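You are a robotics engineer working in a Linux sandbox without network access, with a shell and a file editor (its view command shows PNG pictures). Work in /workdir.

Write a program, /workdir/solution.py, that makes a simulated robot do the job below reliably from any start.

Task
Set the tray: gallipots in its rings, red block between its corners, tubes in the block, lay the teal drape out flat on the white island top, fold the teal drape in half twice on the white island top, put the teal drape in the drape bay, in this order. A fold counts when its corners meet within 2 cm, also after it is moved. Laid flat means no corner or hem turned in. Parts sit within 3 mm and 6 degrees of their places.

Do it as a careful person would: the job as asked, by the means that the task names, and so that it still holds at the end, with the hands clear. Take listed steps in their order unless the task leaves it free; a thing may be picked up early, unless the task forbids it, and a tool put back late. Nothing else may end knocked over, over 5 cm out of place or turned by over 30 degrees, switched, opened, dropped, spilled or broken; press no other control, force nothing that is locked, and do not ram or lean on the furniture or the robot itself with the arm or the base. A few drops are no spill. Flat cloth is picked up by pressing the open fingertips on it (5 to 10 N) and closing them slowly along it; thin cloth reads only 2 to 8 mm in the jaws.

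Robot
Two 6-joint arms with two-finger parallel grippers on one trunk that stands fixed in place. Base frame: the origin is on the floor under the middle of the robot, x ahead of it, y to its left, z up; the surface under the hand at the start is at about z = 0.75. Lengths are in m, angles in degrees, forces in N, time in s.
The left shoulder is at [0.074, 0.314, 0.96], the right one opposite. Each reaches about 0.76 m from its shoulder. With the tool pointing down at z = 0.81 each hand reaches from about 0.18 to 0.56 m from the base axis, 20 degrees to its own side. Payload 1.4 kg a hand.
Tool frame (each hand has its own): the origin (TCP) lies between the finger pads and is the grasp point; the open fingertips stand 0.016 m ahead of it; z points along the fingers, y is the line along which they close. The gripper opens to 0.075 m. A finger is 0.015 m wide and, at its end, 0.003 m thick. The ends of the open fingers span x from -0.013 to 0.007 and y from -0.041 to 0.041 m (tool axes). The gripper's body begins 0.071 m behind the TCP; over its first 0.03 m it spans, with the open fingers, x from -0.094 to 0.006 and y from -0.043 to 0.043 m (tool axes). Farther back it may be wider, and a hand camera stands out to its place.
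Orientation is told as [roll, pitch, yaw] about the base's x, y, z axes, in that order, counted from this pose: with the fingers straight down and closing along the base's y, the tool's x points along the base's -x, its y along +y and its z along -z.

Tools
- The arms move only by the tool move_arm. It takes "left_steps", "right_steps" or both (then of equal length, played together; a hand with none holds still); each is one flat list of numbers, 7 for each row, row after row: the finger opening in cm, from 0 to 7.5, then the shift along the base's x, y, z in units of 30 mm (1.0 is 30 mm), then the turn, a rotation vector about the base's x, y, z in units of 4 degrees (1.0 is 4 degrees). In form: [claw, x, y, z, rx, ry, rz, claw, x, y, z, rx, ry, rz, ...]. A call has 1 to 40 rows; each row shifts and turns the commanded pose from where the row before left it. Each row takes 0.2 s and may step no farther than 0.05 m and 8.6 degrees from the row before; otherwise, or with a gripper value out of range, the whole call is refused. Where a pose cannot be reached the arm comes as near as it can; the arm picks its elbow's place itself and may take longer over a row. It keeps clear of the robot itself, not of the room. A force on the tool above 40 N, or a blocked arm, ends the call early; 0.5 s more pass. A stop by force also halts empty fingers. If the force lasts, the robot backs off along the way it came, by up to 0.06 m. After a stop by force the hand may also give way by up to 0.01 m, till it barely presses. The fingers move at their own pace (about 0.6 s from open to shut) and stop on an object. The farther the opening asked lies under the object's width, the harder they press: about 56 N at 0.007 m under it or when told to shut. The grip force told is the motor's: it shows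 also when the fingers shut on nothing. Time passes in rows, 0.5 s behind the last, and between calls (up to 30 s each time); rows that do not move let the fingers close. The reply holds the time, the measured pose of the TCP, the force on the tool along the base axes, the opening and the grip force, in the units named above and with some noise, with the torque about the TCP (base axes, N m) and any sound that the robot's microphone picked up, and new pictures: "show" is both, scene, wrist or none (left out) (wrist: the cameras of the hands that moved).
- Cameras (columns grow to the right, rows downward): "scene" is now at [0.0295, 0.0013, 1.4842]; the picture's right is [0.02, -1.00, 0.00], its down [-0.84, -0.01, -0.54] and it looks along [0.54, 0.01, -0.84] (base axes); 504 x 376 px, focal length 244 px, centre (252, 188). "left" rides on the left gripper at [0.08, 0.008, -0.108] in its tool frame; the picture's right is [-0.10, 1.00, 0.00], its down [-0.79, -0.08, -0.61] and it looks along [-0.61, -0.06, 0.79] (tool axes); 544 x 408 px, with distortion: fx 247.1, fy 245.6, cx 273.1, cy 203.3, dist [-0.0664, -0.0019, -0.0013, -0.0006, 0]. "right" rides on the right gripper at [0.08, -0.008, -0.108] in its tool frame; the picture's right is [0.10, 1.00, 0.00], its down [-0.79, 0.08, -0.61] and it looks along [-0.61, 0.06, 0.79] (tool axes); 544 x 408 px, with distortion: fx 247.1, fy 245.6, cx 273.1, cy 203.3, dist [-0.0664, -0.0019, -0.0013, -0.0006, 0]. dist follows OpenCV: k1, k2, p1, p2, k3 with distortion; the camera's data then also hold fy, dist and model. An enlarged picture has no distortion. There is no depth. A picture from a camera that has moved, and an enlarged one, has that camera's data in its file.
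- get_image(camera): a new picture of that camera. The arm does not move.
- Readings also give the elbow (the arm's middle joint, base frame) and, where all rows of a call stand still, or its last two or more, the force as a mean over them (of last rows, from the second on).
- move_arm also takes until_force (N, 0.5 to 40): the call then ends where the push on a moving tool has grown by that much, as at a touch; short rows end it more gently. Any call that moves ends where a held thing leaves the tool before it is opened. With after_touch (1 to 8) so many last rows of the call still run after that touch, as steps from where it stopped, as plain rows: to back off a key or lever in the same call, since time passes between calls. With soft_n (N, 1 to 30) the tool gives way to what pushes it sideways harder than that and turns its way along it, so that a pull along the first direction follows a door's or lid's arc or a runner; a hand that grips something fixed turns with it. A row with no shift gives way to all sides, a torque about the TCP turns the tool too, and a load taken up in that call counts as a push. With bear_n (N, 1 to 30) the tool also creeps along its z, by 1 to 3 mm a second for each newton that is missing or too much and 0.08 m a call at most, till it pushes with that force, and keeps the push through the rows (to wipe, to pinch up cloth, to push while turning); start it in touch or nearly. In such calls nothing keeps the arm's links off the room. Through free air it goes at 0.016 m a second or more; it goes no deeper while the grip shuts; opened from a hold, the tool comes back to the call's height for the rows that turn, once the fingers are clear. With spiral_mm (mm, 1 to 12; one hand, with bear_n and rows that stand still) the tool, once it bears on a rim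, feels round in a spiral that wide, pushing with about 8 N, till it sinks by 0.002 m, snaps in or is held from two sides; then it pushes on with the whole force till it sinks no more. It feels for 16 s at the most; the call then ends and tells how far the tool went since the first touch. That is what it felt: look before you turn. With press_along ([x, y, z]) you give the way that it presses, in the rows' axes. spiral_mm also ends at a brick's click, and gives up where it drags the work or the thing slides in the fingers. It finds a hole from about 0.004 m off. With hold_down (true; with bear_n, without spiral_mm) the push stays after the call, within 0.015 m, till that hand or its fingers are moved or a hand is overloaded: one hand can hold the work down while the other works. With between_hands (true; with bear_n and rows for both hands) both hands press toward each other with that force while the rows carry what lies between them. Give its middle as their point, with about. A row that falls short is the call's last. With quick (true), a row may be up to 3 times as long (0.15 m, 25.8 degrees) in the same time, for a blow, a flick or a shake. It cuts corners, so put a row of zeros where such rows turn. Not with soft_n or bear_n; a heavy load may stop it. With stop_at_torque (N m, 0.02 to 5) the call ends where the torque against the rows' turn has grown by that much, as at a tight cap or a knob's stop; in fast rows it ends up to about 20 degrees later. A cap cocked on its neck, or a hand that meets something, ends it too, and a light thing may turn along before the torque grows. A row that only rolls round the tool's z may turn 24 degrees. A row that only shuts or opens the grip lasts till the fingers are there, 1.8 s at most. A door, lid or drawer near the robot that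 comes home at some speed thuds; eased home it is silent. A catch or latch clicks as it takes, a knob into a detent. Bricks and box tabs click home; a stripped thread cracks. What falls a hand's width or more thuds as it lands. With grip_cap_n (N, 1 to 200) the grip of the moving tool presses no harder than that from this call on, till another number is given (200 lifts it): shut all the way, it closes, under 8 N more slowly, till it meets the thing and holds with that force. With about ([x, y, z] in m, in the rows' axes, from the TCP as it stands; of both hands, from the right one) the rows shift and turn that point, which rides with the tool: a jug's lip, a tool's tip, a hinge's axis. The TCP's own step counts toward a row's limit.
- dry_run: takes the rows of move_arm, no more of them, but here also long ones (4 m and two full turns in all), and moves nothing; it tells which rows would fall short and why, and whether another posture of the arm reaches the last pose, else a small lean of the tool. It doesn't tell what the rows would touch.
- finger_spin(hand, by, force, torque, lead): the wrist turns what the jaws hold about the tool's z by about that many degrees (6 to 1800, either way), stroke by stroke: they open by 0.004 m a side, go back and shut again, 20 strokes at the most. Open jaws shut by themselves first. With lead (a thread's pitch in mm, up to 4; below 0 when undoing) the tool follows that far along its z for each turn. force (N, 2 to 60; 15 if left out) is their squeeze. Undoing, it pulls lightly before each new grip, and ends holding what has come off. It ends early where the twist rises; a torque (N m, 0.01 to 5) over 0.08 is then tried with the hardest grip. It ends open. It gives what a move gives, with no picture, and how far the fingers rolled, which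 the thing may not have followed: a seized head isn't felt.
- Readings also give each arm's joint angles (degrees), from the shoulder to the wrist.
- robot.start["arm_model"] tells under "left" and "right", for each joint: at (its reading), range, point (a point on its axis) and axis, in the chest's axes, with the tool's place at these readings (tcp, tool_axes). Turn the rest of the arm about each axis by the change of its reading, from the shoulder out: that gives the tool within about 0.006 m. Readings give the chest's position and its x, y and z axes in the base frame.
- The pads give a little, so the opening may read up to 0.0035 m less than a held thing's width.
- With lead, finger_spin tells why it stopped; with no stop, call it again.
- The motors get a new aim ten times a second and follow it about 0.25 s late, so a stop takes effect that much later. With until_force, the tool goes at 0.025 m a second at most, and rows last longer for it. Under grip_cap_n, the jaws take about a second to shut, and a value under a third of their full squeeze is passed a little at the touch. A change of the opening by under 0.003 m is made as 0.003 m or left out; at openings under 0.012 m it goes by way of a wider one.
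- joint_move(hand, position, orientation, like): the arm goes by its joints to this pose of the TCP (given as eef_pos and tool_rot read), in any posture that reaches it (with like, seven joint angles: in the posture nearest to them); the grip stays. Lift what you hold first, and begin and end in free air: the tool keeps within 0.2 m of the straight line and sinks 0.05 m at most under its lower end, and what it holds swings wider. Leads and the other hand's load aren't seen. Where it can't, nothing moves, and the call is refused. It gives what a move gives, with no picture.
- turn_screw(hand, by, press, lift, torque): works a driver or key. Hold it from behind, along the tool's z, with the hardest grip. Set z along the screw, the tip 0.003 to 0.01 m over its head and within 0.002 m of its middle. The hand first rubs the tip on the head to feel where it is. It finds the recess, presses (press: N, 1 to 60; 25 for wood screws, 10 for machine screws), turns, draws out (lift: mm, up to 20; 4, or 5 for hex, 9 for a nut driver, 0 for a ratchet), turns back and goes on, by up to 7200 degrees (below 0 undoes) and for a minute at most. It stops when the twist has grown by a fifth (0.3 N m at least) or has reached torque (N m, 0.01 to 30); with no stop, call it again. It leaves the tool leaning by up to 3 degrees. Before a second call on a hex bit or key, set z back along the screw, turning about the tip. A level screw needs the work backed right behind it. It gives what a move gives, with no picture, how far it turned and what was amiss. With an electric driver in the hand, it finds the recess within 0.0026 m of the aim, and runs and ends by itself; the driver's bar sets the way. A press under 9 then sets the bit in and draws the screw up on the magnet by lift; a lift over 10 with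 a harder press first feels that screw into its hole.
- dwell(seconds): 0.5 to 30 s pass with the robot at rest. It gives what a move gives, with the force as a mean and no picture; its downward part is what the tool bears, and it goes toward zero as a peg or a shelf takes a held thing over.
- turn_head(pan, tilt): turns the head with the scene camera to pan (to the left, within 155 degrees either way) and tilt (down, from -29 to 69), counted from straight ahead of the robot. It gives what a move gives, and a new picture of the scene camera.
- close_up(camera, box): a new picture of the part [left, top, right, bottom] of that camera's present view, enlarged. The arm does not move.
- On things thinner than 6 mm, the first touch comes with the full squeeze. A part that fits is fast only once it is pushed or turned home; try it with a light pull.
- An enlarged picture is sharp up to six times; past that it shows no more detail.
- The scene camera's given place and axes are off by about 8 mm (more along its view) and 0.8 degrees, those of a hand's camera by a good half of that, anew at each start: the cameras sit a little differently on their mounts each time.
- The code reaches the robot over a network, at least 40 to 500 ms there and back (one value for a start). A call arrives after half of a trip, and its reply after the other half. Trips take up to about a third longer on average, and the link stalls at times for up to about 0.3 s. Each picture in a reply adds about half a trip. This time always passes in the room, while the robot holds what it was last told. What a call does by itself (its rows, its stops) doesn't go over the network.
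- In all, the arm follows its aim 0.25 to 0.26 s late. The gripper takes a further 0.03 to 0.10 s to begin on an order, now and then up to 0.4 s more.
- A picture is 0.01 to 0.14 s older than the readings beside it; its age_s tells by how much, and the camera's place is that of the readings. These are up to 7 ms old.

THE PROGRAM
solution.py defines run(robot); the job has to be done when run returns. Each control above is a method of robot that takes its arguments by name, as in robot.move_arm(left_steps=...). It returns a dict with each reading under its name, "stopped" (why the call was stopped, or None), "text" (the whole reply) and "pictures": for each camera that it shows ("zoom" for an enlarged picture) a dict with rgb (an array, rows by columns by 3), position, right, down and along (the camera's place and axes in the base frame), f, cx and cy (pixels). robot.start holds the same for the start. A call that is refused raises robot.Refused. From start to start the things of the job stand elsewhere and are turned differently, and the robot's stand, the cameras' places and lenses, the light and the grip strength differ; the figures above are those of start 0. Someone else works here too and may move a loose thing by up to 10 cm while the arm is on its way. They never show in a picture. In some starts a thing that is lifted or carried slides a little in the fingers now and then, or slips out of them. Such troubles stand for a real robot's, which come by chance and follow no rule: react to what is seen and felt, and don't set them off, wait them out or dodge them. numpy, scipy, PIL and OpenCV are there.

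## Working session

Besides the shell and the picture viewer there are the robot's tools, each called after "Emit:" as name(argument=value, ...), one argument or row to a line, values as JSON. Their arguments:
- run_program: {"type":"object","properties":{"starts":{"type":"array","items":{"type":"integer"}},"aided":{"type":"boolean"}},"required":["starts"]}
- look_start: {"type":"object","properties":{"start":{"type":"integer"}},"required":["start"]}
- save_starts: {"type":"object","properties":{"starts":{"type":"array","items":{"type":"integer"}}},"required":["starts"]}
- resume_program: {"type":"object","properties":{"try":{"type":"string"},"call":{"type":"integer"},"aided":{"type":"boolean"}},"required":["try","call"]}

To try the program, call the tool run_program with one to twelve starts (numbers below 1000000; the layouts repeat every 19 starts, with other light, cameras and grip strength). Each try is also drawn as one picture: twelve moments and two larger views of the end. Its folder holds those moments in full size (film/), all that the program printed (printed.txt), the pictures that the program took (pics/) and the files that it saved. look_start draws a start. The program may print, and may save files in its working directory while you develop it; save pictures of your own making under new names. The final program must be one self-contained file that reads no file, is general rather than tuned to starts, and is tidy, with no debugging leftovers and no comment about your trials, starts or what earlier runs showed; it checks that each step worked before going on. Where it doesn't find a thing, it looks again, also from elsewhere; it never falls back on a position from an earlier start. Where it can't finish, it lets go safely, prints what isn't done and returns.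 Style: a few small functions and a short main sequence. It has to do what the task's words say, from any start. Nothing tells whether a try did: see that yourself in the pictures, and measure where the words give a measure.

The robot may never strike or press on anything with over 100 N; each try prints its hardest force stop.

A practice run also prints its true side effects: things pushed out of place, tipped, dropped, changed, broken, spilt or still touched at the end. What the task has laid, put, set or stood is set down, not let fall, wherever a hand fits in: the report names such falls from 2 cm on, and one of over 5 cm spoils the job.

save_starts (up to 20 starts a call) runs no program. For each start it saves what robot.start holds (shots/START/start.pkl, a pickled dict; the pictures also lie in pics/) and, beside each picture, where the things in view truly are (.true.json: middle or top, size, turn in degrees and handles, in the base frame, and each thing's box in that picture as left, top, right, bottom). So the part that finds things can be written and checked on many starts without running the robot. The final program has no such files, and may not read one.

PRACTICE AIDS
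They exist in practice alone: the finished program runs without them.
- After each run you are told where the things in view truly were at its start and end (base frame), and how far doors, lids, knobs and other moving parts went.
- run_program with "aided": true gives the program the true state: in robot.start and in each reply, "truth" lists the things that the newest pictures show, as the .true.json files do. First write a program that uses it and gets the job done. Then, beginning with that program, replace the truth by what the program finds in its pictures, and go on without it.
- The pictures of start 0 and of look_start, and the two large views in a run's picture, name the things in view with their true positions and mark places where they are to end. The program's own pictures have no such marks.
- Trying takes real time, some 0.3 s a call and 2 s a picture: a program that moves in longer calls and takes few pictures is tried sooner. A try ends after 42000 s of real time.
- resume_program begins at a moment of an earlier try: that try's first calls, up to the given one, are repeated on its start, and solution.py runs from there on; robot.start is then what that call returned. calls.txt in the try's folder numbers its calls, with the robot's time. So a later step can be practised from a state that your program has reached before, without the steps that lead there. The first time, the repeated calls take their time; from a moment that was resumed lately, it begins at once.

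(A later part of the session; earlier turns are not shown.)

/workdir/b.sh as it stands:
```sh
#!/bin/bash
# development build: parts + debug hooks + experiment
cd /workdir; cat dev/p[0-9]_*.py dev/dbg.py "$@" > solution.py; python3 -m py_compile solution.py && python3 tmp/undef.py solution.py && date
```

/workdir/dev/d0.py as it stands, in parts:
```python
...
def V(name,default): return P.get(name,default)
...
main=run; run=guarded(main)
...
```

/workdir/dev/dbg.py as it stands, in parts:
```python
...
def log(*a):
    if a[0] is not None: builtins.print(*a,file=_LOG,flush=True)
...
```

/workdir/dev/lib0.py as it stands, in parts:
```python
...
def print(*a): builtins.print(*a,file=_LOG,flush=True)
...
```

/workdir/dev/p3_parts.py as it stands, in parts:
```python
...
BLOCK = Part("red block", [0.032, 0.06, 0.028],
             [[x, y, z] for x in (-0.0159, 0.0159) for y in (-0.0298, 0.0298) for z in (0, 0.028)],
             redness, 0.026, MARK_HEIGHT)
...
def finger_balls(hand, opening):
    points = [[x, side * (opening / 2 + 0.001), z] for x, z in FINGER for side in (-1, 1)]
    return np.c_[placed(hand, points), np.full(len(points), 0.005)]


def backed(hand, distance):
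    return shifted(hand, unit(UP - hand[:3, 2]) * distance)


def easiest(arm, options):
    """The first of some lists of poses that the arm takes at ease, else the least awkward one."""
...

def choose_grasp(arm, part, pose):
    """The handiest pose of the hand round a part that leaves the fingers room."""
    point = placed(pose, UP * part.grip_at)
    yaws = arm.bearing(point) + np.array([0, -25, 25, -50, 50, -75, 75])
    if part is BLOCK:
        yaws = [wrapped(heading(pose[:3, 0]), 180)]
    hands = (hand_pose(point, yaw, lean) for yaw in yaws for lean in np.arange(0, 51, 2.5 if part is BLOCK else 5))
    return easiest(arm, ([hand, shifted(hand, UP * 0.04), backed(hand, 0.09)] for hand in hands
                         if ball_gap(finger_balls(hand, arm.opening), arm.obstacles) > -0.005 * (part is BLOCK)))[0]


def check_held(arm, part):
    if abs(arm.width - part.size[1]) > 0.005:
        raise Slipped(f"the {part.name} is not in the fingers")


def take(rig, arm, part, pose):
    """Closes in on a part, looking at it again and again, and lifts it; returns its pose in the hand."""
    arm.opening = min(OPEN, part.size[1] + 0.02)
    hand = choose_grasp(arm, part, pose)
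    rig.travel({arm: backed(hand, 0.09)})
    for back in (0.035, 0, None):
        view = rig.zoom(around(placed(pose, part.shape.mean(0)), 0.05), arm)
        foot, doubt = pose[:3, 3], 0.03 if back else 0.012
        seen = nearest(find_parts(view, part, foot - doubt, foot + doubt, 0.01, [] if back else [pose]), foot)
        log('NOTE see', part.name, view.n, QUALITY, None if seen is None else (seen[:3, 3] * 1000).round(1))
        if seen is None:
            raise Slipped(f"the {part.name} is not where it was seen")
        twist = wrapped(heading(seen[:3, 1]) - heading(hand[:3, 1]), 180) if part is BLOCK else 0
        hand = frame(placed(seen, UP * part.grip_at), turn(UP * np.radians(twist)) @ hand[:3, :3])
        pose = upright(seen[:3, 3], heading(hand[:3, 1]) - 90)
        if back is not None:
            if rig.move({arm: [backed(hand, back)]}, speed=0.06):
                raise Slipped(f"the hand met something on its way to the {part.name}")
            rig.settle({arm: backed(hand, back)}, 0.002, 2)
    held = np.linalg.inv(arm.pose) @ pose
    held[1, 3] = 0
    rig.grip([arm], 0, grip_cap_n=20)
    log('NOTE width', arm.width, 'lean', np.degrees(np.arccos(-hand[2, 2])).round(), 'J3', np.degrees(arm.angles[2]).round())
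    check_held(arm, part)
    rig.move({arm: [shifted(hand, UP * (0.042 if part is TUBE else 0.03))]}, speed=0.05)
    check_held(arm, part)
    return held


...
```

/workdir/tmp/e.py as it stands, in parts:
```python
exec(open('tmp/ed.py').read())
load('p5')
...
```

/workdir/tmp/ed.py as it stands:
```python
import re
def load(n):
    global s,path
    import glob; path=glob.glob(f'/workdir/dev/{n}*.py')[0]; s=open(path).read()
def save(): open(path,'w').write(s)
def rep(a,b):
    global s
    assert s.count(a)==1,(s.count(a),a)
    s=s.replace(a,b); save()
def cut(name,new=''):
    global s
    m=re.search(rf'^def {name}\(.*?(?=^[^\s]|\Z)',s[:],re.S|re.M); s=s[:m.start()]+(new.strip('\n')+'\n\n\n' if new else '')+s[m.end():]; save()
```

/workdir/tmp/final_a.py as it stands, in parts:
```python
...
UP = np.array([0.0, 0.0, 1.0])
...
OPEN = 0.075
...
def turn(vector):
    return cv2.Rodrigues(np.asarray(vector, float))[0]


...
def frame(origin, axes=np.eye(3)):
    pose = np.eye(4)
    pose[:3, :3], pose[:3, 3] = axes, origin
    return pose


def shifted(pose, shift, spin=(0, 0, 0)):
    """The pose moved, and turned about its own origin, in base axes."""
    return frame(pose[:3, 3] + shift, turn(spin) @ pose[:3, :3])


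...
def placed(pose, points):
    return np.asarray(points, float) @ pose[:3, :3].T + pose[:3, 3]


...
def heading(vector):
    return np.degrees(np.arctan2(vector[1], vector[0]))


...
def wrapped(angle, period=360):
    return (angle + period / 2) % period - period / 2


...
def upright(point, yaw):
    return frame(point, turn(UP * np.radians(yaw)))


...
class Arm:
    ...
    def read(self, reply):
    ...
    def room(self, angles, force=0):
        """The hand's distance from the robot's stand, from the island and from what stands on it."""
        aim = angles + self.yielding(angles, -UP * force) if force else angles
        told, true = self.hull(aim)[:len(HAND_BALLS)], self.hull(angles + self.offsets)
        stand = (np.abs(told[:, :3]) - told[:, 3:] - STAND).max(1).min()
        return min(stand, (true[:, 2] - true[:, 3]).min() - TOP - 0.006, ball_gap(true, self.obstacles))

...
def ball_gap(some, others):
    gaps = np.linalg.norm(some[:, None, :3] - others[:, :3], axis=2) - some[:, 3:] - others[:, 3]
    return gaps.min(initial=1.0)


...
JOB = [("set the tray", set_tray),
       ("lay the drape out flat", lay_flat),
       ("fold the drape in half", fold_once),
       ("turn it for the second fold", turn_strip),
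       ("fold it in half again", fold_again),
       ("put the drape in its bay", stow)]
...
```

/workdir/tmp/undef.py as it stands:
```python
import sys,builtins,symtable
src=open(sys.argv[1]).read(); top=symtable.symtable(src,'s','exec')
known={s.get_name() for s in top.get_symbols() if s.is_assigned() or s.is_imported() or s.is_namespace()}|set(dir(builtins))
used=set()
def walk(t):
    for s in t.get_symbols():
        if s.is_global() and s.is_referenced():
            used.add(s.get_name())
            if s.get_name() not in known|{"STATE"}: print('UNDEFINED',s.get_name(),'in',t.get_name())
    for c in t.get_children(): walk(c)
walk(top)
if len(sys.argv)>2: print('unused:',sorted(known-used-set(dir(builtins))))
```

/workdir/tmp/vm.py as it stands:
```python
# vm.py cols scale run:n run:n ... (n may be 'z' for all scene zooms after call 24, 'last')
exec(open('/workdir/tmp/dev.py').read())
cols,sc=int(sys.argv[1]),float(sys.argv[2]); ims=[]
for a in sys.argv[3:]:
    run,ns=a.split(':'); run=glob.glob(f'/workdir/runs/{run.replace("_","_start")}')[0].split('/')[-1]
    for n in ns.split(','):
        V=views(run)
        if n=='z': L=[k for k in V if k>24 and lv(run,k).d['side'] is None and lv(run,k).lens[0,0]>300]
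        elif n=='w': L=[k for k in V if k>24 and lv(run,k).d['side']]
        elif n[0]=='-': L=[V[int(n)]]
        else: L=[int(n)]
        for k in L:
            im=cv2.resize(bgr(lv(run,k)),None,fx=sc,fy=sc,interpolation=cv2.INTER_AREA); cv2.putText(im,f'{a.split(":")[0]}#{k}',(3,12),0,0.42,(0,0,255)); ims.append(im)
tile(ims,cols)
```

```bash
cd /workdir && python3 - <<'E'
exec(open('tmp/ed.py').read())
load('p3')
rep('''def choose_grasp(arm, part, pose):
    """The handiest pose of the hand round a part that leaves the fingers room."""
''','''def opening_for(part, pose, hand):
    return min(OPEN, part.size[np.abs(hand[:3, 1] @ pose[:3, :2]).argmax()] + 0.02)


def choose_grasp(arm, part, pose):
    """The handiest pose of the hand round a part that leaves the fingers room."""
''')
rep('''        yaws = [wrapped(heading(pose[:3, 0]), 180)]
''','''        yaws = wrapped(heading(pose[:3, 0]), 180) + np.array(V('across', [0, -90, 90]))
''')
rep('''    return easiest(arm, ([hand, shifted(hand, UP * 0.04), backed(hand, 0.09)] for hand in hands
                         if ball_gap(finger_balls(hand, arm.opening), arm.obstacles) > -0.005 * (part is BLOCK)))[0]
''','''    free = (hand for hand in hands
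            if ball_gap(finger_balls(hand, opening_for(part, pose, hand)), arm.obstacles) > -0.005 * (part is BLOCK))
    return easiest(arm, ([hand, shifted(hand, UP * 0.04), backed(hand, 0.09)] for hand in free))[0]
''')
rep('''    if abs(arm.width - part.size[1]) > 0.005:''','''    if np.abs(arm.width - part.size[:2]).min() > 0.005:''')
rep('''    arm.opening = min(OPEN, part.size[1] + 0.02)
    hand = choose_grasp(arm, part, pose)
''','''    hand = choose_grasp(arm, part, pose)
    arm.opening = opening_for(part, pose, hand)
''')
rep('''        twist = wrapped(heading(seen[:3, 1]) - heading(hand[:3, 1]), 180) if part is BLOCK else 0
        hand = frame(placed(seen, UP * part.grip_at), turn(UP * np.radians(twist)) @ hand[:3, :3])
        pose = upright(seen[:3, 3], heading(hand[:3, 1]) - 90)
''','''        yaw = wrapped(heading(seen[:3, 0]), 180) if part is BLOCK else heading(hand[:3, 1]) - 90
        pose, twist = upright(seen[:3, 3], yaw), np.radians(wrapped(yaw - heading(hand[:3, 1]), 90))
        hand = frame(placed(seen, UP * part.grip_at), turn(UP * twist) @ hand[:3, :3])
''')
E
cat > dev/e50.py <<'E'
JOB[1:]=[]
P['across']=[-90,90]
_set_aside=set_aside
def set_aside(*a):
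    P.pop('across',None); log('NOTE key aside'); _set_aside(*a)
@guarded
def run(robot):
    log('NOTE key V',len(P)); main(robot)
E
./b.sh dev/d0.py dev/e50.py; cat dev/d0.py | wc
```

```text
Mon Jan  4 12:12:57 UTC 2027
     57     277    3580
```

Emit:
run_program(
  starts=[191,181,183,185,187,189],
  aided=true,
)

```text
start 191: the program ran to its end; ended at 316 s after 215 calls; force stops 0; side effects: none; picture: runs/154_start191/film.png
truly, at the start (base frame, m): steel gallipot middle [0.282, 0.377, 0.765], turned 84.0 degrees; steel gallipot middle [0.344, 0.351, 0.765], turned -84.0 degrees; red tube block middle [0.429, 0.376, 0.764], turned -93.0 degrees; flushing tube middle [0.496, 0.386, 0.794], turned -88.0 degrees; flushing tube middle [0.54, 0.387, 0.794], turned -88.0 degrees; teal drape middle [0.413, -0.225, 0.756], its own corners [[0.325, -0.072, 0.751], [0.269, -0.42, 0.751], [0.482, -0.356, 0.751], [0.538, -0.023, 0.752]], 47% lying open; white island top top [0.475, -0.165, 0.75], turned -90.0 degrees; drape bay top [0.486, 0.18, 0.754], turned -90.0 degrees; white tube stand middle [0.518, 0.387, 0.763], turned -88.0 degrees; transfer tray middle [0.428, 0.18, 0.76], turned -90.0 degrees; island labels drawer middle [0.36, 0.115, 0.617], slid to 0.0 (shut 0.0, open 0.361)
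truly, at the end (base frame, m): steel gallipot middle [0.3, 0.267, 0.769], turned 66.0 degrees; steel gallipot middle [0.301, 0.198, 0.769], turned -118.0 degrees; red tube block middle [0.301, 0.105, 0.768], turned -91.0 degrees; flushing tube middle [0.298, 0.087, 0.799], turned -147.0 degrees; flushing tube middle [0.301, 0.121, 0.799], turned -151.0 degrees; teal drape middle [0.413, -0.225, 0.756], its own corners [[0.325, -0.072, 0.751], [0.269, -0.42, 0.751], [0.482, -0.356, 0.751], [0.538, -0.023, 0.752]], 47% lying open; white island top top [0.475, -0.165, 0.75], turned -90.0 degrees; drape bay top [0.486, 0.18, 0.754], turned -90.0 degrees; island denuding drawer middle [0.36, -0.495, 0.617], slid to 0.0 (shut 0.0, open 0.361); yellow carry incubator lid middle [0.329, -0.905, 0.913], turned to -0.0 degrees (shut 0.0, open 95.0); white tube stand middle [0.515, 0.387, 0.763], turned -88.0 degrees; yellow carry incubator middle [0.34, -0.905, 0.838], turned 90.0 degrees
truly, parts that move: island labels drawer slides from 0 (shut) to 361 (open) mm: 0 at the start, 0 to 0 on the way, 0 at the end; island denuding drawer slides from 0 (shut) to 361 (open) mm: 0 at the start, 0 to 0 on the way, 0 at the end; yellow carry incubator lid turns from 0 (shut) to 95 (open) degrees: -0 at the start, -0 to -0 on the way, -0 at the end; island tissue drawer slides from 0 (shut) to 361 (open) mm: 0 at the start, 0 to 0 on the way, 0 at the end; yellow carry incubator power switch turns from -11 (shut) to 11 (open) degrees: -11 at the start, -11 to -11 on the way, -11 at the end

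start 181: the program ran to its end; ended at 286 s after 183 calls; force stops 0; side effects: none; picture: runs/154_start181/film.png
truly, at the start (base frame, m): steel gallipot middle [0.323, 0.312, 0.765], turned 144.0 degrees; steel gallipot middle [0.421, 0.3, 0.765], turned -82.0 degrees; red tube block middle [0.497, 0.337, 0.764], turned -100.0 degrees; flushing tube middle [0.571, 0.342, 0.794], turned -99.0 degrees; flushing tube middle [0.615, 0.335, 0.794], turned -99.0 degrees; teal drape middle [0.485, -0.261, 0.756], its own corners [[0.338, -0.164, 0.751], [0.444, -0.501, 0.751], [0.605, -0.347, 0.751], [0.507, -0.026, 0.751]], 47% lying open; white island top top [0.525, -0.215, 0.75], turned -90.0 degrees; drape bay top [0.536, 0.13, 0.754], turned -90.0 degrees; transfer tray middle [0.478, 0.13, 0.76], turned -90.0 degrees; island labels drawer middle [0.41, 0.065, 0.617], slid to 0.0 (shut 0.0, open 0.361); white tube stand middle [0.593, 0.339, 0.763], turned -99.0 degrees
truly, at the end (base frame, m): steel gallipot middle [0.349, 0.149, 0.769], turned 140.0 degrees; steel gallipot middle [0.35, 0.218, 0.769], turned -80.0 degrees; red tube block middle [0.35, 0.054, 0.768], turned -91.0 degrees; flushing tube middle [0.348, 0.036, 0.799], turned -149.0 degrees; flushing tube middle [0.35, 0.071, 0.799], turned -152.0 degrees; teal drape middle [0.485, -0.261, 0.756], its own corners [[0.338, -0.164, 0.751], [0.444, -0.501, 0.751], [0.605, -0.347, 0.751], [0.507, -0.026, 0.751]], 47% lying open; white island top top [0.525, -0.215, 0.75], turned -90.0 degrees; drape bay top [0.536, 0.13, 0.754], turned -90.0 degrees; island denuding drawer middle [0.41, -0.545, 0.617], slid to 0.0 (shut 0.0, open 0.361)
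truly, parts that move: island labels drawer slides from 0 (shut) to 361 (open) mm: 0 at the start, 0 to 0 on the way, 0 at the end; island denuding drawer slides from 0 (shut) to 361 (open) mm: 0 at the start, 0 to 0 on the way, 0 at the end; island tissue drawer slides from 0 (shut) to 361 (open) mm: 0 at the start, 0 to 0 on the way, 0 at the end

start 183: the program ran to its end; ended at 280 s after 197 calls; force stops 0; side effects: none; picture: runs/154_start183/film.png
truly, at the start (base frame, m): steel gallipot middle [0.283, 0.428, 0.765], turned 62.0 degrees; steel gallipot middle [0.395, 0.436, 0.765], turned -93.0 degrees; red tube block middle [0.462, 0.448, 0.764], turned -90.0 degrees; flushing tube middle [0.583, 0.406, 0.794], turned -89.0 degrees; flushing tube middle [0.627, 0.407, 0.794], turned -89.0 degrees; teal drape middle [0.436, -0.18, 0.756], its own corners [[0.328, -0.041, 0.751], [0.319, -0.394, 0.751], [0.522, -0.301, 0.751], [0.532, 0.036, 0.751]], 48% lying open; white island top top [0.475, -0.115, 0.75], turned -90.0 degrees; drape bay top [0.486, 0.23, 0.754], turned -90.0 degrees; transfer tray middle [0.428, 0.23, 0.76], turned -90.0 degrees; island labels drawer middle [0.36, 0.165, 0.617], slid to 0.0 (shut 0.0, open 0.361); white tube stand middle [0.605, 0.406, 0.763], turned -89.0 degrees
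truly, at the end (base frame, m): steel gallipot middle [0.3, 0.248, 0.769], turned 30.0 degrees; steel gallipot middle [0.299, 0.318, 0.769], turned -114.0 degrees; red tube block middle [0.3, 0.155, 0.768], turned -91.0 degrees; flushing tube middle [0.301, 0.139, 0.799], turned -146.0 degrees; flushing tube middle [0.301, 0.171, 0.799], turned -147.0 degrees; teal drape middle [0.436, -0.18, 0.756], its own corners [[0.328, -0.041, 0.751], [0.319, -0.394, 0.751], [0.522, -0.301, 0.751], [0.532, 0.036, 0.751]], 48% lying open; white island top top [0.475, -0.115, 0.75], turned -90.0 degrees; drape bay top [0.486, 0.23, 0.754], turned -90.0 degrees; yellow carry incubator lid middle [0.329, -0.855, 0.913], turned to -0.0 degrees (shut 0.0, open 95.0); island denuding drawer middle [0.36, -0.445, 0.617], slid to 0.0 (shut 0.0, open 0.361); yellow carry incubator middle [0.34, -0.855, 0.838], turned 90.0 degrees; transfer tray middle [0.428, 0.23, 0.76], turned -90.0 degrees
truly, parts that move: island labels drawer slides from 0 (shut) to 361 (open) mm: 0 at the start, 0 to 0 on the way, 0 at the end; island denuding drawer slides from 0 (shut) to 361 (open) mm: 0 at the start, 0 to 0 on the way, 0 at the end; yellow carry incubator lid turns from 0 (shut) to 95 (open) degrees: -0 at the start, -0 to -0 on the way, -0 at the end; yellow carry incubator latch turns from 0 (shut) to 90 (open) degrees: 0 at the start, 0 to 0 on the way, 0 at the end; island tissue drawer slides from 0 (shut) to 361 (open) mm: 0 at the start, 0 to 0 on the way, 0 at the end; island fourth cable flap turns from 0 (shut) to 95 (open) degrees: -0 at the start, -0 to -0 on the way, -0 at the end

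start 185: the program ran to its end; ended at 307 s after 258 calls; force stops 0; side effects: none; picture: runs/154_start185/film.png
truly, at the start (base frame, m): steel gallipot middle [0.297, 0.261, 0.765], turned -72.0 degrees; steel gallipot middle [0.381, 0.255, 0.765], turned 105.0 degrees; red tube block middle [0.491, 0.275, 0.764], turned -83.0 degrees; flushing tube middle [0.564, 0.294, 0.794], turned -93.0 degrees; flushing tube middle [0.608, 0.292, 0.794], turned -93.0 degrees; teal drape middle [0.379, -0.332, 0.756], its own corners [[0.26, -0.202, 0.751], [0.279, -0.554, 0.751], [0.473, -0.445, 0.751], [0.458, -0.109, 0.751]], 47% lying open; white island top top [0.475, -0.265, 0.75], turned -90.0 degrees; drape bay top [0.486, 0.08, 0.754], turned -90.0 degrees; transfer tray middle [0.428, 0.08, 0.76], turned -90.0 degrees; island labels drawer middle [0.36, 0.015, 0.617], slid to 0.0 (shut 0.0, open 0.361); white tube stand middle [0.586, 0.293, 0.763], turned -93.0 degrees
truly, at the end (base frame, m): steel gallipot middle [0.3, 0.099, 0.769], turned -62.0 degrees; steel gallipot middle [0.3, 0.169, 0.769], turned 113.0 degrees; red tube block middle [0.3, 0.004, 0.768], turned -90.0 degrees; flushing tube middle [0.298, -0.014, 0.799], turned -146.0 degrees; flushing tube middle [0.3, 0.02, 0.799], turned -142.0 degrees; teal drape middle [0.379, -0.332, 0.756], its own corners [[0.26, -0.202, 0.751], [0.279, -0.554, 0.751], [0.473, -0.445, 0.751], [0.458, -0.109, 0.751]], 47% lying open; white island top top [0.475, -0.265, 0.75], turned -90.0 degrees; drape bay top [0.486, 0.08, 0.754], turned -90.0 degrees; island denuding drawer middle [0.36, -0.595, 0.617], slid to 0.0 (shut 0.0, open 0.361)
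truly, parts that move: island labels drawer slides from 0 (shut) to 361 (open) mm: 0 at the start, 0 to 0 on the way, 0 at the end; island denuding drawer slides from 0 (shut) to 361 (open) mm: 0 at the start, 0 to 0 on the way, 0 at the end; island tissue drawer slides from 0 (shut) to 361 (open) mm: 0 at the start, 0 to 0 on the way, 0 at the end

start 187: the program ran to its end; ended at 367 s after 335 calls; force stops 0; side effects: none; picture: runs/154_start187/film.png
truly, at the start (base frame, m): steel gallipot middle [0.262, 0.363, 0.765], turned -61.0 degrees; steel gallipot middle [0.371, 0.385, 0.765], turned -90.0 degrees; red tube block middle [0.444, 0.384, 0.764], turned -98.0 degrees; flushing tube middle [0.533, 0.353, 0.794], turned -83.0 degrees; flushing tube middle [0.577, 0.358, 0.794], turned -83.0 degrees; teal drape middle [0.407, -0.274, 0.756], its own corners [[0.333, -0.114, 0.751], [0.246, -0.456, 0.751], [0.464, -0.411, 0.751], [0.549, -0.084, 0.751]], 48% lying open; drape bay top [0.486, 0.18, 0.754], turned -90.0 degrees; transfer tray middle [0.428, 0.18, 0.76], turned -90.0 degrees; island labels drawer middle [0.36, 0.115, 0.617], slid to 0.0 (shut 0.0, open 0.361); white tube stand middle [0.555, 0.356, 0.763], turned -83.0 degrees
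truly, at the end (base frame, m): steel gallipot middle [0.299, 0.198, 0.77], turned -76.0 degrees; steel gallipot middle [0.299, 0.268, 0.77], turned -105.0 degrees; red tube block middle [0.3, 0.105, 0.768], turned -90.0 degrees; flushing tube middle [0.3, 0.089, 0.799], turned -142.0 degrees; flushing tube middle [0.3, 0.121, 0.799], turned -141.0 degrees; teal drape middle [0.407, -0.274, 0.756], its own corners [[0.333, -0.114, 0.751], [0.246, -0.456, 0.751], [0.464, -0.411, 0.751], [0.549, -0.084, 0.751]], 48% lying open; white island top top [0.475, -0.165, 0.75], turned -90.0 degrees; drape bay top [0.486, 0.18, 0.754], turned -90.0 degrees; island denuding drawer middle [0.36, -0.495, 0.617], slid to 0.0 (shut 0.0, open 0.361); yellow carry incubator lid middle [0.329, -0.905, 0.913], turned to -0.0 degrees (shut 0.0, open 95.0); yellow carry incubator middle [0.34, -0.905, 0.838], turned 90.0 degrees; yellow carry incubator power switch middle [0.472, -0.843, 0.807], turned to -11.0 degrees (shut -11.0, open 11.0)
truly, parts that move: island labels drawer slides from 0 (shut) to 361 (open) mm: 0 at the start, 0 to 0 on the way, 0 at the end; island denuding drawer slides from 0 (shut) to 361 (open) mm: 0 at the start, 0 to 0 on the way, 0 at the end; yellow carry incubator lid turns from 0 (shut) to 95 (open) degrees: -0 at the start, -0 to -0 on the way, -0 at the end; island tissue drawer slides from 0 (shut) to 361 (open) mm: 0 at the start, 0 to 0 on the way, 0 at the end; yellow carry incubator power switch turns from -11 (shut) to 11 (open) degrees: -11 at the start, -11 to -11 on the way, -11 at the end; island fourth cable flap turns from 0 (shut) to 95 (open) degrees: -0 at the start, -0 to -0 on the way, -0 at the end

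start 189: the program ran to its end; ended at 299 s after 229 calls; force stops 0; side effects: none; picture: runs/154_start189/film.png
truly, at the start (base frame, m): steel gallipot middle [0.264, 0.394, 0.765], turned 2.0 degrees; steel gallipot middle [0.339, 0.383, 0.765], turned -96.0 degrees; red tube block middle [0.463, 0.364, 0.764], turned -113.0 degrees; flushing tube middle [0.559, 0.379, 0.794], turned -73.0 degrees; flushing tube middle [0.601, 0.392, 0.794], turned -73.0 degrees; teal drape middle [0.411, -0.253, 0.756], its own corners [[0.267, -0.152, 0.751], [0.363, -0.491, 0.751], [0.529, -0.342, 0.751], [0.439, -0.018, 0.751]], 48% lying open; white island top top [0.475, -0.165, 0.75], turned -90.0 degrees; drape bay top [0.486, 0.18, 0.754], turned -90.0 degrees; transfer tray middle [0.428, 0.18, 0.76], turned -90.0 degrees; island labels drawer middle [0.36, 0.115, 0.617], slid to 0.0 (shut 0.0, open 0.361)
truly, at the end (base frame, m): steel gallipot middle [0.299, 0.269, 0.769], turned -21.0 degrees; steel gallipot middle [0.299, 0.199, 0.769], turned -111.0 degrees; red tube block middle [0.299, 0.106, 0.768], turned -90.0 degrees; flushing tube middle [0.299, 0.09, 0.799], turned -127.0 degrees; flushing tube middle [0.299, 0.122, 0.799], turned -132.0 degrees; teal drape middle [0.411, -0.253, 0.756], its own corners [[0.267, -0.152, 0.751], [0.363, -0.491, 0.751], [0.529, -0.342, 0.751], [0.439, -0.018, 0.751]], 48% lying open; white island top top [0.475, -0.165, 0.75], turned -90.0 degrees; drape bay top [0.486, 0.18, 0.754], turned -90.0 degrees; island denuding drawer middle [0.36, -0.495, 0.617], slid to 0.0 (shut 0.0, open 0.361); yellow carry incubator lid middle [0.329, -0.905, 0.913], turned to -0.0 degrees (shut 0.0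, open 95.0); yellow carry incubator middle [0.34, -0.905, 0.838], turned 90.0 degrees
truly, parts that move: island labels drawer slides from 0 (shut) to 361 (open) mm: 0 at the start, 0 to 0 on the way, 0 at the end; island denuding drawer slides from 0 (shut) to 361 (open) mm: 0 at the start, 0 to 0 on the way, 0 at the end; yellow carry incubator lid turns from 0 (shut) to 95 (open) degrees: -0 at the start, -0 to -0 on the way, -0 at the end; island tissue drawer slides from 0 (shut) to 361 (open) mm: 0 at the start, 0 to 0 on the way, 0 at the end
```

```bash
cd /workdir && grep -H "key\|FAILED" runs/154_*/log.txt | cut -c1-200; python3 - <<'E'
import pickle,glob
for r in sorted(glob.glob('runs/154_*')):
    v=pickle.load(open(sorted(glob.glob(r+'/view_*.pkl'))[-1],'rb'))
    print(r)
    for n in('red tube block','flushing tube'):
        for t in v['truth'][n]: print('  ',{k:x for k,x in t.items() if k not in('box','corners')})
E
```

```text
runs/154_start181/log.txt:NOTE key V 1
runs/154_start183/log.txt:NOTE key V 1
runs/154_start185/log.txt:NOTE key V 1
runs/154_start187/log.txt:NOTE key V 1
runs/154_start187/log.txt:NOTE key nudge
runs/154_start187/log.txt:NOTE key nudge
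runs/154_start187/log.txt:NOTE key nudge
runs/154_start187/log.txt:NOTE key nudge
runs/154_start189/log.txt:NOTE key V 1
runs/154_start189/log.txt:NOTE key nudge
runs/154_start189/log.txt:NOTE key aside
runs/154_start189/log.txt:NOTE key SLIPPED the red block was held at too great a slant for its place
runs/154_start191/log.txt:NOTE key V 1
runs/154_start191/log.txt:NOTE key SLIPPED the red block is not in the fingers
runs/154_start181
   {'name': 'red tube block', 'centre': [0.35, 0.054, 0.768], 'size': [0.06, 0.032, 0.028], 'yaw': -91.0, 'tilt': 0, 'foot_top_z': [0.754, 0.782]}
   {'name': 'flushing tube', 'centre': [0.348, 0.036, 0.799], 'size': [0.018, 0.018, 0.08], 'yaw': -149.0, 'tilt': 6, 'foot_top_z': [0.759, 0.84]}
   {'name': 'flushing tube', 'centre': [0.35, 0.071, 0.799], 'size': [0.018, 0.018, 0.08], 'yaw': -152.0, 'tilt': 0, 'foot_top_z': [0.759, 0.839]}
runs/154_start183
   {'name': 'red tube block', 'centre': [0.3, 0.155, 0.768], 'size': [0.06, 0.032, 0.028], 'yaw': -91.0, 'tilt': 0, 'foot_top_z': [0.754, 0.782]}
   {'name': 'flushing tube', 'centre': [0.301, 0.139, 0.799], 'size': [0.018, 0.018, 0.08], 'yaw': -146.0, 'tilt': 0, 'foot_top_z': [0.759, 0.839]}
   {'name': 'flushing tube', 'centre': [0.301, 0.171, 0.799], 'size': [0.018, 0.018, 0.08], 'yaw': -147.0, 'tilt': 0, 'foot_top_z': [0.759, 0.839]}
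runs/154_start185
   {'name': 'red tube block', 'centre': [0.3, 0.004, 0.768], 'size': [0.06, 0.032, 0.028], 'yaw': -90.0, 'tilt': 0, 'foot_top_z': [0.754, 0.782]}
   {'name': 'flushing tube', 'centre': [0.298, -0.014, 0.799], 'size': [0.018, 0.018, 0.08], 'yaw': -146.0, 'tilt': 6, 'foot_top_z': [0.758, 0.84]}
   {'name': 'flushing tube', 'centre': [0.3, 0.021, 0.799], 'size': [0.018, 0.018, 0.08], 'yaw': -142.0, 'tilt': 1, 'foot_top_z': [0.759, 0.839]}
runs/154_start187
   {'name': 'red tube block', 'centre': [0.3, 0.105, 0.768], 'size': [0.06, 0.032, 0.028], 'yaw': -90.0, 'tilt': 0, 'foot_top_z': [0.754, 0.782]}
   {'name': 'flushing tube', 'centre': [0.3, 0.089, 0.799], 'size': [0.018, 0.018, 0.08], 'yaw': -142.0, 'tilt': 0, 'foot_top_z': [0.759, 0.839]}
   {'name': 'flushing tube', 'centre': [0.3, 0.121, 0.799], 'size': [0.018, 0.018, 0.08], 'yaw': -141.0, 'tilt': 0, 'foot_top_z': [0.759, 0.839]}
runs/154_start189
   {'name': 'red tube block', 'centre': [0.299, 0.106, 0.768], 'size': [0.06, 0.032, 0.028], 'yaw': -90.0, 'tilt': 0, 'foot_top_z': [0.754, 0.782]}
   {'name': 'flushing tube', 'centre': [0.299, 0.09, 0.799], 'size': [0.018, 0.018, 0.08], 'yaw': -127.0, 'tilt': 0, 'foot_top_z': [0.759, 0.839]}
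   {'name': 'flushing tube', 'centre': [0.299, 0.122, 0.799], 'size': [0.018, 0.018, 0.08], 'yaw': -132.0, 'tilt': 0, 'foot_top_z': [0.759, 0.839]}
runs/154_start191
   {'name': 'red tube block', 'centre': [0.301, 0.105, 0.768], 'size': [0.06, 0.032, 0.028], 'yaw': -91.0, 'tilt': 0, 'foot_top_z': [0.754, 0.782]}
   {'name': 'flushing tube', 'centre': [0.298, 0.087, 0.799], 'size': [0.018, 0.018, 0.08], 'yaw': -147.0, 'tilt': 6, 'foot_top_z': [0.758, 0.84]}
   {'name': 'flushing tube', 'centre': [0.301, 0.121, 0.799], 'size': [0.018, 0.018, 0.08], 'yaw': -151.0, 'tilt': 0, 'foot_top_z': [0.759, 0.839]}
```

```bash
cd /workdir && cat > tmp/tt.py <<'E'
import pickle,glob,sys,numpy as np
for r in sorted(sum((glob.glob(f'runs/{a}*') for a in sys.argv[1:]),[])):
    out=[]
    for f in sorted(glob.glob(r+'/view_*.pkl')):
        v=pickle.load(open(f,'rb'))
        if 'flushing tube' not in v['truth']: continue
        b=np.array(v['truth']['red tube block'][0]['centre'])
        s=[(((np.array(t['centre'])-b)*1000).round().astype(int).tolist(),t['tilt']) for t in v['truth']['flushing tube'] if abs(t['centre'][1]-b[1])<0.05 and b[2]>.766]
        if s and (not out or out[-1][1]!=s): out.append((v['n'],s))
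    print(r)
    for o in out: print('   ',*o)
E
python3 tmp/tt.py 154_start181 154_start185 154_start191; grep -v "^creep" runs/154_start181/log.txt | tail -75 | cut -c1-200
```

```text
runs/154_start181
    126 [([-2, -11, 81], 1)]
    132 [([5, -19, 63], 1)]
    137 [([4, -20, 63], 1)]
    143 [([0, -16, 31], 0)]
    162 [([0, -16, 31], 0), ([-1, 21, 81], 1)]
    171 [([0, -16, 31], 0), ([3, 14, 59], 1)]
    177 [([-2, -18, 31], 6), ([0, 17, 31], 1)]
    178 [([-2, -18, 31], 6), ([0, 17, 31], 0)]
runs/154_start185
    205 [([1, -15, 79], 1)]
    215 [([3, -19, 60], 1)]
    221 [([-1, -16, 31], 0)]
    239 [([-1, -16, 31], 0), ([0, 17, 82], 1)]
    246 [([-1, -16, 31], 0), ([3, 13, 62], 1)]
    252 [([-2, -18, 31], 6), ([1, 17, 31], 1)]
    253 [([-2, -18, 31], 6), ([0, 17, 31], 1)]
runs/154_start191
    139 [([0, -14, 80], 1)]
    147 [([6, -20, 63], 0)]
    151 [([4, -21, 62], 0)]
    166 [([0, -16, 31], 0)]
    185 [([0, -16, 31], 0), ([2, 17, 82], 1)]
    190 [([0, -16, 31], 0), ([5, 12, 63], 0)]
    198 [([0, -16, 31], 0), ([5, 11, 63], 0)]
    203 [([0, -16, 31], 0), ([6, 12, 63], 0)]
    209 [([-3, -18, 31], 6), ([0, 16, 31], 0)]
NOTE place 138 [-2.5  0.4 -1.5]
NOTE part [44, 63] [ 0.3 -0.5 -0.1 -0.   0.1 -0. ]
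NOTE    true-est [ 0.5 -0.1 -1.2] tilt 1
NOTE creep 0 [ 3.2 -3.5 10.2]
#139 move_arm t=212.9 | l n=6 at [0.3504 0.0338 0.8416] err [ -4.2   2.6 -23.4][ 0.2  3.8 -0.4  0.1  0.1 -0.1] F[-2.1  2.4 -0.8] w=0.0169 g=17.5 
NOTE sink [-2.3  1.5 -1.5]
#140 move_arm t=214.7 | l n=4 at [0.3532 0.0318 0.8308] err [ -1.5   0.7 -34.4][ 0.2  6.5 -2.2  0.4  0.2 -0.1] F[-3.9  3.9 -0.4] w=0.0169 g=16.3 
NOTE sink [-0.7  0.7  1.9]
#141 move_arm t=216.4 | l n=1 at [0.3533 0.0318 0.8313] err [ -1.4   0.7 -33.9][ 0.1  6.4 -2.1  0.4  0.1 -0.1] F[ 0.1 -0.1 -0.5] w=0.0299 g=0.0 
#142 move_arm t=218.0 | l n=4 at [0.3538 0.0296 0.8674] err [ 0.6 -2.2  1.6][ 0.2 -0.3  0.1 -0.4  0.1 -0.1] F[ 0.5  0.4 -2.2] w=0.0299 g=0.0 
#143 close_up t=None {'camera': 'left', 'box': [185, 31, 342, 148]}
NOTE sits tube 0.749027
#144 close_up t=None {'camera': 'right', 'box': [215, 165, 305, 233]}
NOTE sits tube 0.4649011
#145 move_arm t=220.3 | l n=1 at [0.3543 0.0293 0.8767] err [ 1.1 -1.1  1.8][ 0.  -0.4  0.3 -0.6  0.1 -0. ] F[ 1.1 -0.8 -1.5] w=0.0299 g=0.1 
#146 move_arm t=225.0 | l n=19 at [0.1722 0.5315 0.9418] err [2.2 1.5 1.9][ 0.5 -0.3 -0.2 -0.3  0.3  0.1] F[ 0.9  1.  -0.9] w=0.0299 g=0.1 
#147 move_arm t=226.0 | r n=1 at [ 0.2207 -0.1043  0.9204] err [-1.   1.2  0.2][ 0.2 -0.   0.  -0.1 -0.1  0.1] F[2.5 1.8 1.1] w=0.075 g=0.1 
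#148 move_arm t=230.7 | r n=19 at [ 0.1675 -0.5285  0.9351] err [-2.5  1.4 -5. ][ 0.1  0.2  1.  -0.6  0.7 -0.1] F[-1.9  5.1 -2. ] w=0.075 g=0.1 
DUMP part3 at call 148
#149 turn_head t=232.0 {'pan': -6, 'tilt': 58}
#150 close_up t=None {'camera': 'scene', 'box': [82, 127, 262, 261]}
NOTE survey [2, 1, 1]
#151 move_arm t=237.6 | r n=19 at [ 0.2246 -0.0733  0.9211] err [-0.2  0.   2.1][ 0.1 -0.3 -0.2  0.3  0.1  0.1] F[2.2 3.  0.9] w=0.075 g=0.1 
#152 move_arm t=241.5 | l n=15 at [0.5892 0.3327 0.913 ] err [-0.9 -3.1  0.1][ 0.2 -0.2  0.3  0.  -0.3 -0.4] F[-8.5 -0.3 -1. ] w=0.0378 g=0.0 
#153 close_up t=None {'camera': 'left', 'box': [202, 7, 344, 114]}
NOTE see tube 153 [63] [608.5 340.4 759.7]
#154 move_arm t=243.8 | l n=5 at [0.599  0.3426 0.8666] err [-0.5  2.8  1.2][-0.4 -0.1 -0.   0.2 -0.3 -0.1] F[ 0.4 -0.1  0.4] w=0.0378 g=0.1 
#155 move_arm t=244.8 | l n=1 at [0.5994 0.3397 0.8649] err [-0.1 -0.1 -0.6][-0.   0.1 -0.1  0.   0.   0.3] F[-1.4  0.8  1.7] w=0.0378 g=0.0 
#156 close_up t=None {'camera': 'left', 'box': [183, 34, 356, 164]}
NOTE see tube 156 [57] [609.3 340.  758. ]
#157 move_arm t=247.0 | l n=4 at [0.6092 0.3401 0.8308] err [-0.   0.1  0.8][ 0.   0.1 -0.4  0.5  0.  -0.2] F[-6.3  0.7 -0.1] w=0.0378 g=0.0 
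#158 close_up t=None {'camera': 'left', 'box': [171, 59, 369, 207]}
NOTE see tube 158 [52] [611.1 339.8 756.7]
#159 move_arm t=250.1 | l n=1 at [0.6137 0.3412 0.8311] err [4.5 1.2 1.2][-0.   0.5 -1.  -0.2  0.2 -0.3] F[-7.4 -0.2  0.3] w=0.0169 g=16.9 {'grip_cap_n': 20}
NOTE width 0.0169 lean 30.0 J3 66.0
#160 move_arm t=251.8 | l n=4 at [0.6104 0.3396 0.8682] err [-0.7 -0.2 -2.5][ 0.1  0.4 -0.2  0.3  0.2 -0. ] F[-5.7 -0.3 -1.9] w=0.0169 g=16.5 
#161 move_arm t=256.1 | l n=17 at [0.3488 0.0732 0.8866] err [ 3.2 -0.3  0.6][-0.2  0.2 -0.2 -0.4  0.   0. ] F[-0.2 -0.1 -0.6] w=0.0169 g=16.1 
#162 close_up t=None {'camera': 'left', 'box': [121, 0, 398, 208]}
NOTE place 162 [ 1.1 -2.8  2.2]
#163 close_up t=None {'camera': 'right', 'box': [197, 170, 326, 266]}
NOTE place 163 [-2.2  0.3 -1.4]
NOTE part [39, 75] [-4.2  2.4 -0.3 -1.   0.5 -0. ]
NOTE    true-est [ 0.5 -0.4 -1. ] tilt 1
#164 move_arm t=258.4 | l n=2 at [0.355  0.0636 0.8669] err [-0.5  0.4 -4.8][-0.   0.8 -0.1 -0.  -0.  -0.1] F[-4.2  4.5 -0.3] w=0.0169 g=16.4 
#165 move_arm t=259.5 | l n=1 at [0.3554 0.0634 0.8675] err [-0.1  0.2 -4.1][-0.1  0.8 -0.1 -0.1 -0.2 -0.2] F[-1.3  1.7 -0.7] w=0.0169 g=16.1 
#166 move_arm t=260.5 | l n=1 at [0.3558 0.0634 0.8675] err [ 0.3  0.2 -4.1][-0.1  0.7 -0.1 -0.2 -0.1 -0.2] F[ 1.5 -0.5  0.4] w=0.0169 g=16.7 
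#167 move_arm t=261.5 | l n=1 at [0.3547 0.0644 0.866 ] err [-0.8  1.2 -5.6][-0.1  0.7  0.3 -0.3 -0.1 -0.2] F[0.5 0.5 0.7] w=0.0169 g=16.6 
#168 move_arm t=262.6 | l n=1 at [0.3549 0.064  0.8663] err [-0.6  0.8 -5.3][-0.1  0.7  0.3 -0.4 -0.  -0.1] F[ 2.4 -1.7 -0.2] w=0.0169 g=16.6 
#169 move_arm t=263.6 | l n=1 at [0.3533 0.0653 0.8643] err [-2.1  2.1 -7.4][-0.1  0.8  0.6 -0.5 -0.1 -0.1] F[-1.3  0.6 -1.1] w=0.0169 g=16.5 
#170 move_arm t=264.6 | l n=1 at [0.3531 0.065  0.8645] err [-2.3  1.8 -7.2][-0.   0.7  0.6 -0.5 -0.   0.1] F[ 2.   0.  -0.4] w=0.0169 g=17.2 
NOTE creep 6 [ 2.  -1.5  6. ]
#171 close_up t=None {'camera': 'left', 'box': [130, 7, 380, 195]}
NOTE place 171 [ 0.2  0.3 -0.1]
#172 close_up t=None {'camera': 'right', 'box': [208, 170, 314, 249]}
NOTE place 172 [-2.2  0.1 -1.5]
NOTE part [40, 76] [ 0.5 -0.3  0.1 -0.7 -0.1  0. ]
NOTE    true-est [ 0.3 -0.1 -1.1] tilt 1
NOTE creep 0 [ 2.2 -2.1  6.1]
#173 move_arm t=267.6 | l n=5 at [0.3521 0.0671 0.8518] err [ -3.3   3.9 -20.1][-0.2  2.9  0.5 -0.7 -0.   0.1] F[-2.5  1.8  0.3] w=0.0169 g=16.9 
NOTE sink [-0.8  1.5  1.6]
#174 move_arm t=269.1 | l n=4 at [0.3541 0.0642 0.8356] err [ -1.2   0.9 -36.6][-0.   7.1 -1.7 -0.3 -0.1  0.1] F[-3.1  3.3  0.3] w=0.0169 g=16.7 
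NOTE sink [-1.2  0.5 -0.2]
#175 move_arm t=270.4 | l n=1 at [0.3547 0.0638 0.8359] err [ -0.6   0.5 -36.3][-0.   7.1 -1.6 -0.5 -0.   0.1] F[-2.4  1.3  0.7] w=0.0299 g=0.1 
#176 move_arm t=272.0 | l n=4 at [0.3537 0.065  0.8713] err [-0.5  0.8  0.7][-0.1 -0.4  0.5 -0.3 -0.1 -0.1] F[-0.4  0.2 -2.8] w=0.0299 g=0.1 
#177 close_up t=None {'camera': 'left', 'box': [169, 9, 343, 139]}
NOTE sits tube 0.5983567
#178 close_up t=None {'camera': 'right', 'box': [218, 166, 308, 234]}
NOTE sits tube 0.5615152
#179 move_arm t=274.1 | l n=1 at [0.354  0.0663 0.8756] err [0.8 0.7 0.8][-0.1 -0.2  0.1 -0.1  0.1  0. ] F[ 0.9 -0.8 -2.3] w=0.0299 g=0.0 
#180 move_arm t=278.7 | l n=19 at [0.1703 0.5297 0.9398] err [ 0.3 -0.3 -0.2][ 0.  -0.2  0.3 -0.2 -0.2 -0.2] F[ 0.5  1.5 -1. ] w=0.0299 g=0.1 
#181 move_arm t=279.8 | r n=1 at [ 0.2242 -0.0733  0.9208] err [-0.  -0.   0.1][ 0. -0.  0.  0.  0.  0.] F[2.4 1.5 1. ] w=0.075 g=0.0 
#182 move_arm t=284.6 | r n=19 at [ 0.1662 -0.5306  0.9382] err [-3.9 -0.7 -1.9][-0.5  0.3  0.2  0.1  0.4 -0.5] F[0.6 0.5 0.2] w=0.075 g=0.1 
DUMP part4 at call 182
#183 move_arm t=286.1 | l n=1 at [0.1697 0.5307 0.9412] err [-0.3  0.7  1.3][-0.  -0.6  0.2 -0.3  0.1 -0.3] F[ 0.  -1.  -1.4] w=0.0748 g=0.1 {'grip_cap_n': 200}
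DUMP set_tray at call 183
```

```bash
cd /workdir && python3 tmp/vm.py 3 1 154_181:171,172,177,178 154_185:252,253 && python3 tmp/tt.py 132_ 137_ 2>/dev/null | head -5; ls runs | sed 's/_start.*//' | uniq | tr '\n' ' '; grep -l "sits tube" runs/*/log.txt | sed 's/_start.*//' | uniq -c
```

```text
runs/132_start126
runs/132_start127
runs/132_start128
runs/132_start129
runs/132_start130
002 003 004 005 006 007 008 009 010 011 012 013 014 015 016 017 018 019 020 021 022 023 024 025 026 027 028 029 030 031 032 033 034 035 036 037 038 039 040 041 042 043 044 045 046 047 048 049 050 051 052 053 054 055 056 057 058 059 060 061 062 063 064 065 066 067 068 069 070 071 072 073 074 075 076 077 078 079 080 081 082 083 084 085 086 087 088 089 090 091 092 093 094 095 096 097 098 099 100 101 102 103 104 105 106 107 108 109 110 111 112 113 114 115 116 117 118 119 120 121 122 123 124 125 126 127 128 129 130 131 132 133 134 135 136 137 138 139 140 141 142 143 144 145 146 147 148 149 150 151 152 153 154      12 runs/105
     11 runs/132
      1 runs/133
      1 runs/134
     12 runs/137
      6 runs/154
```

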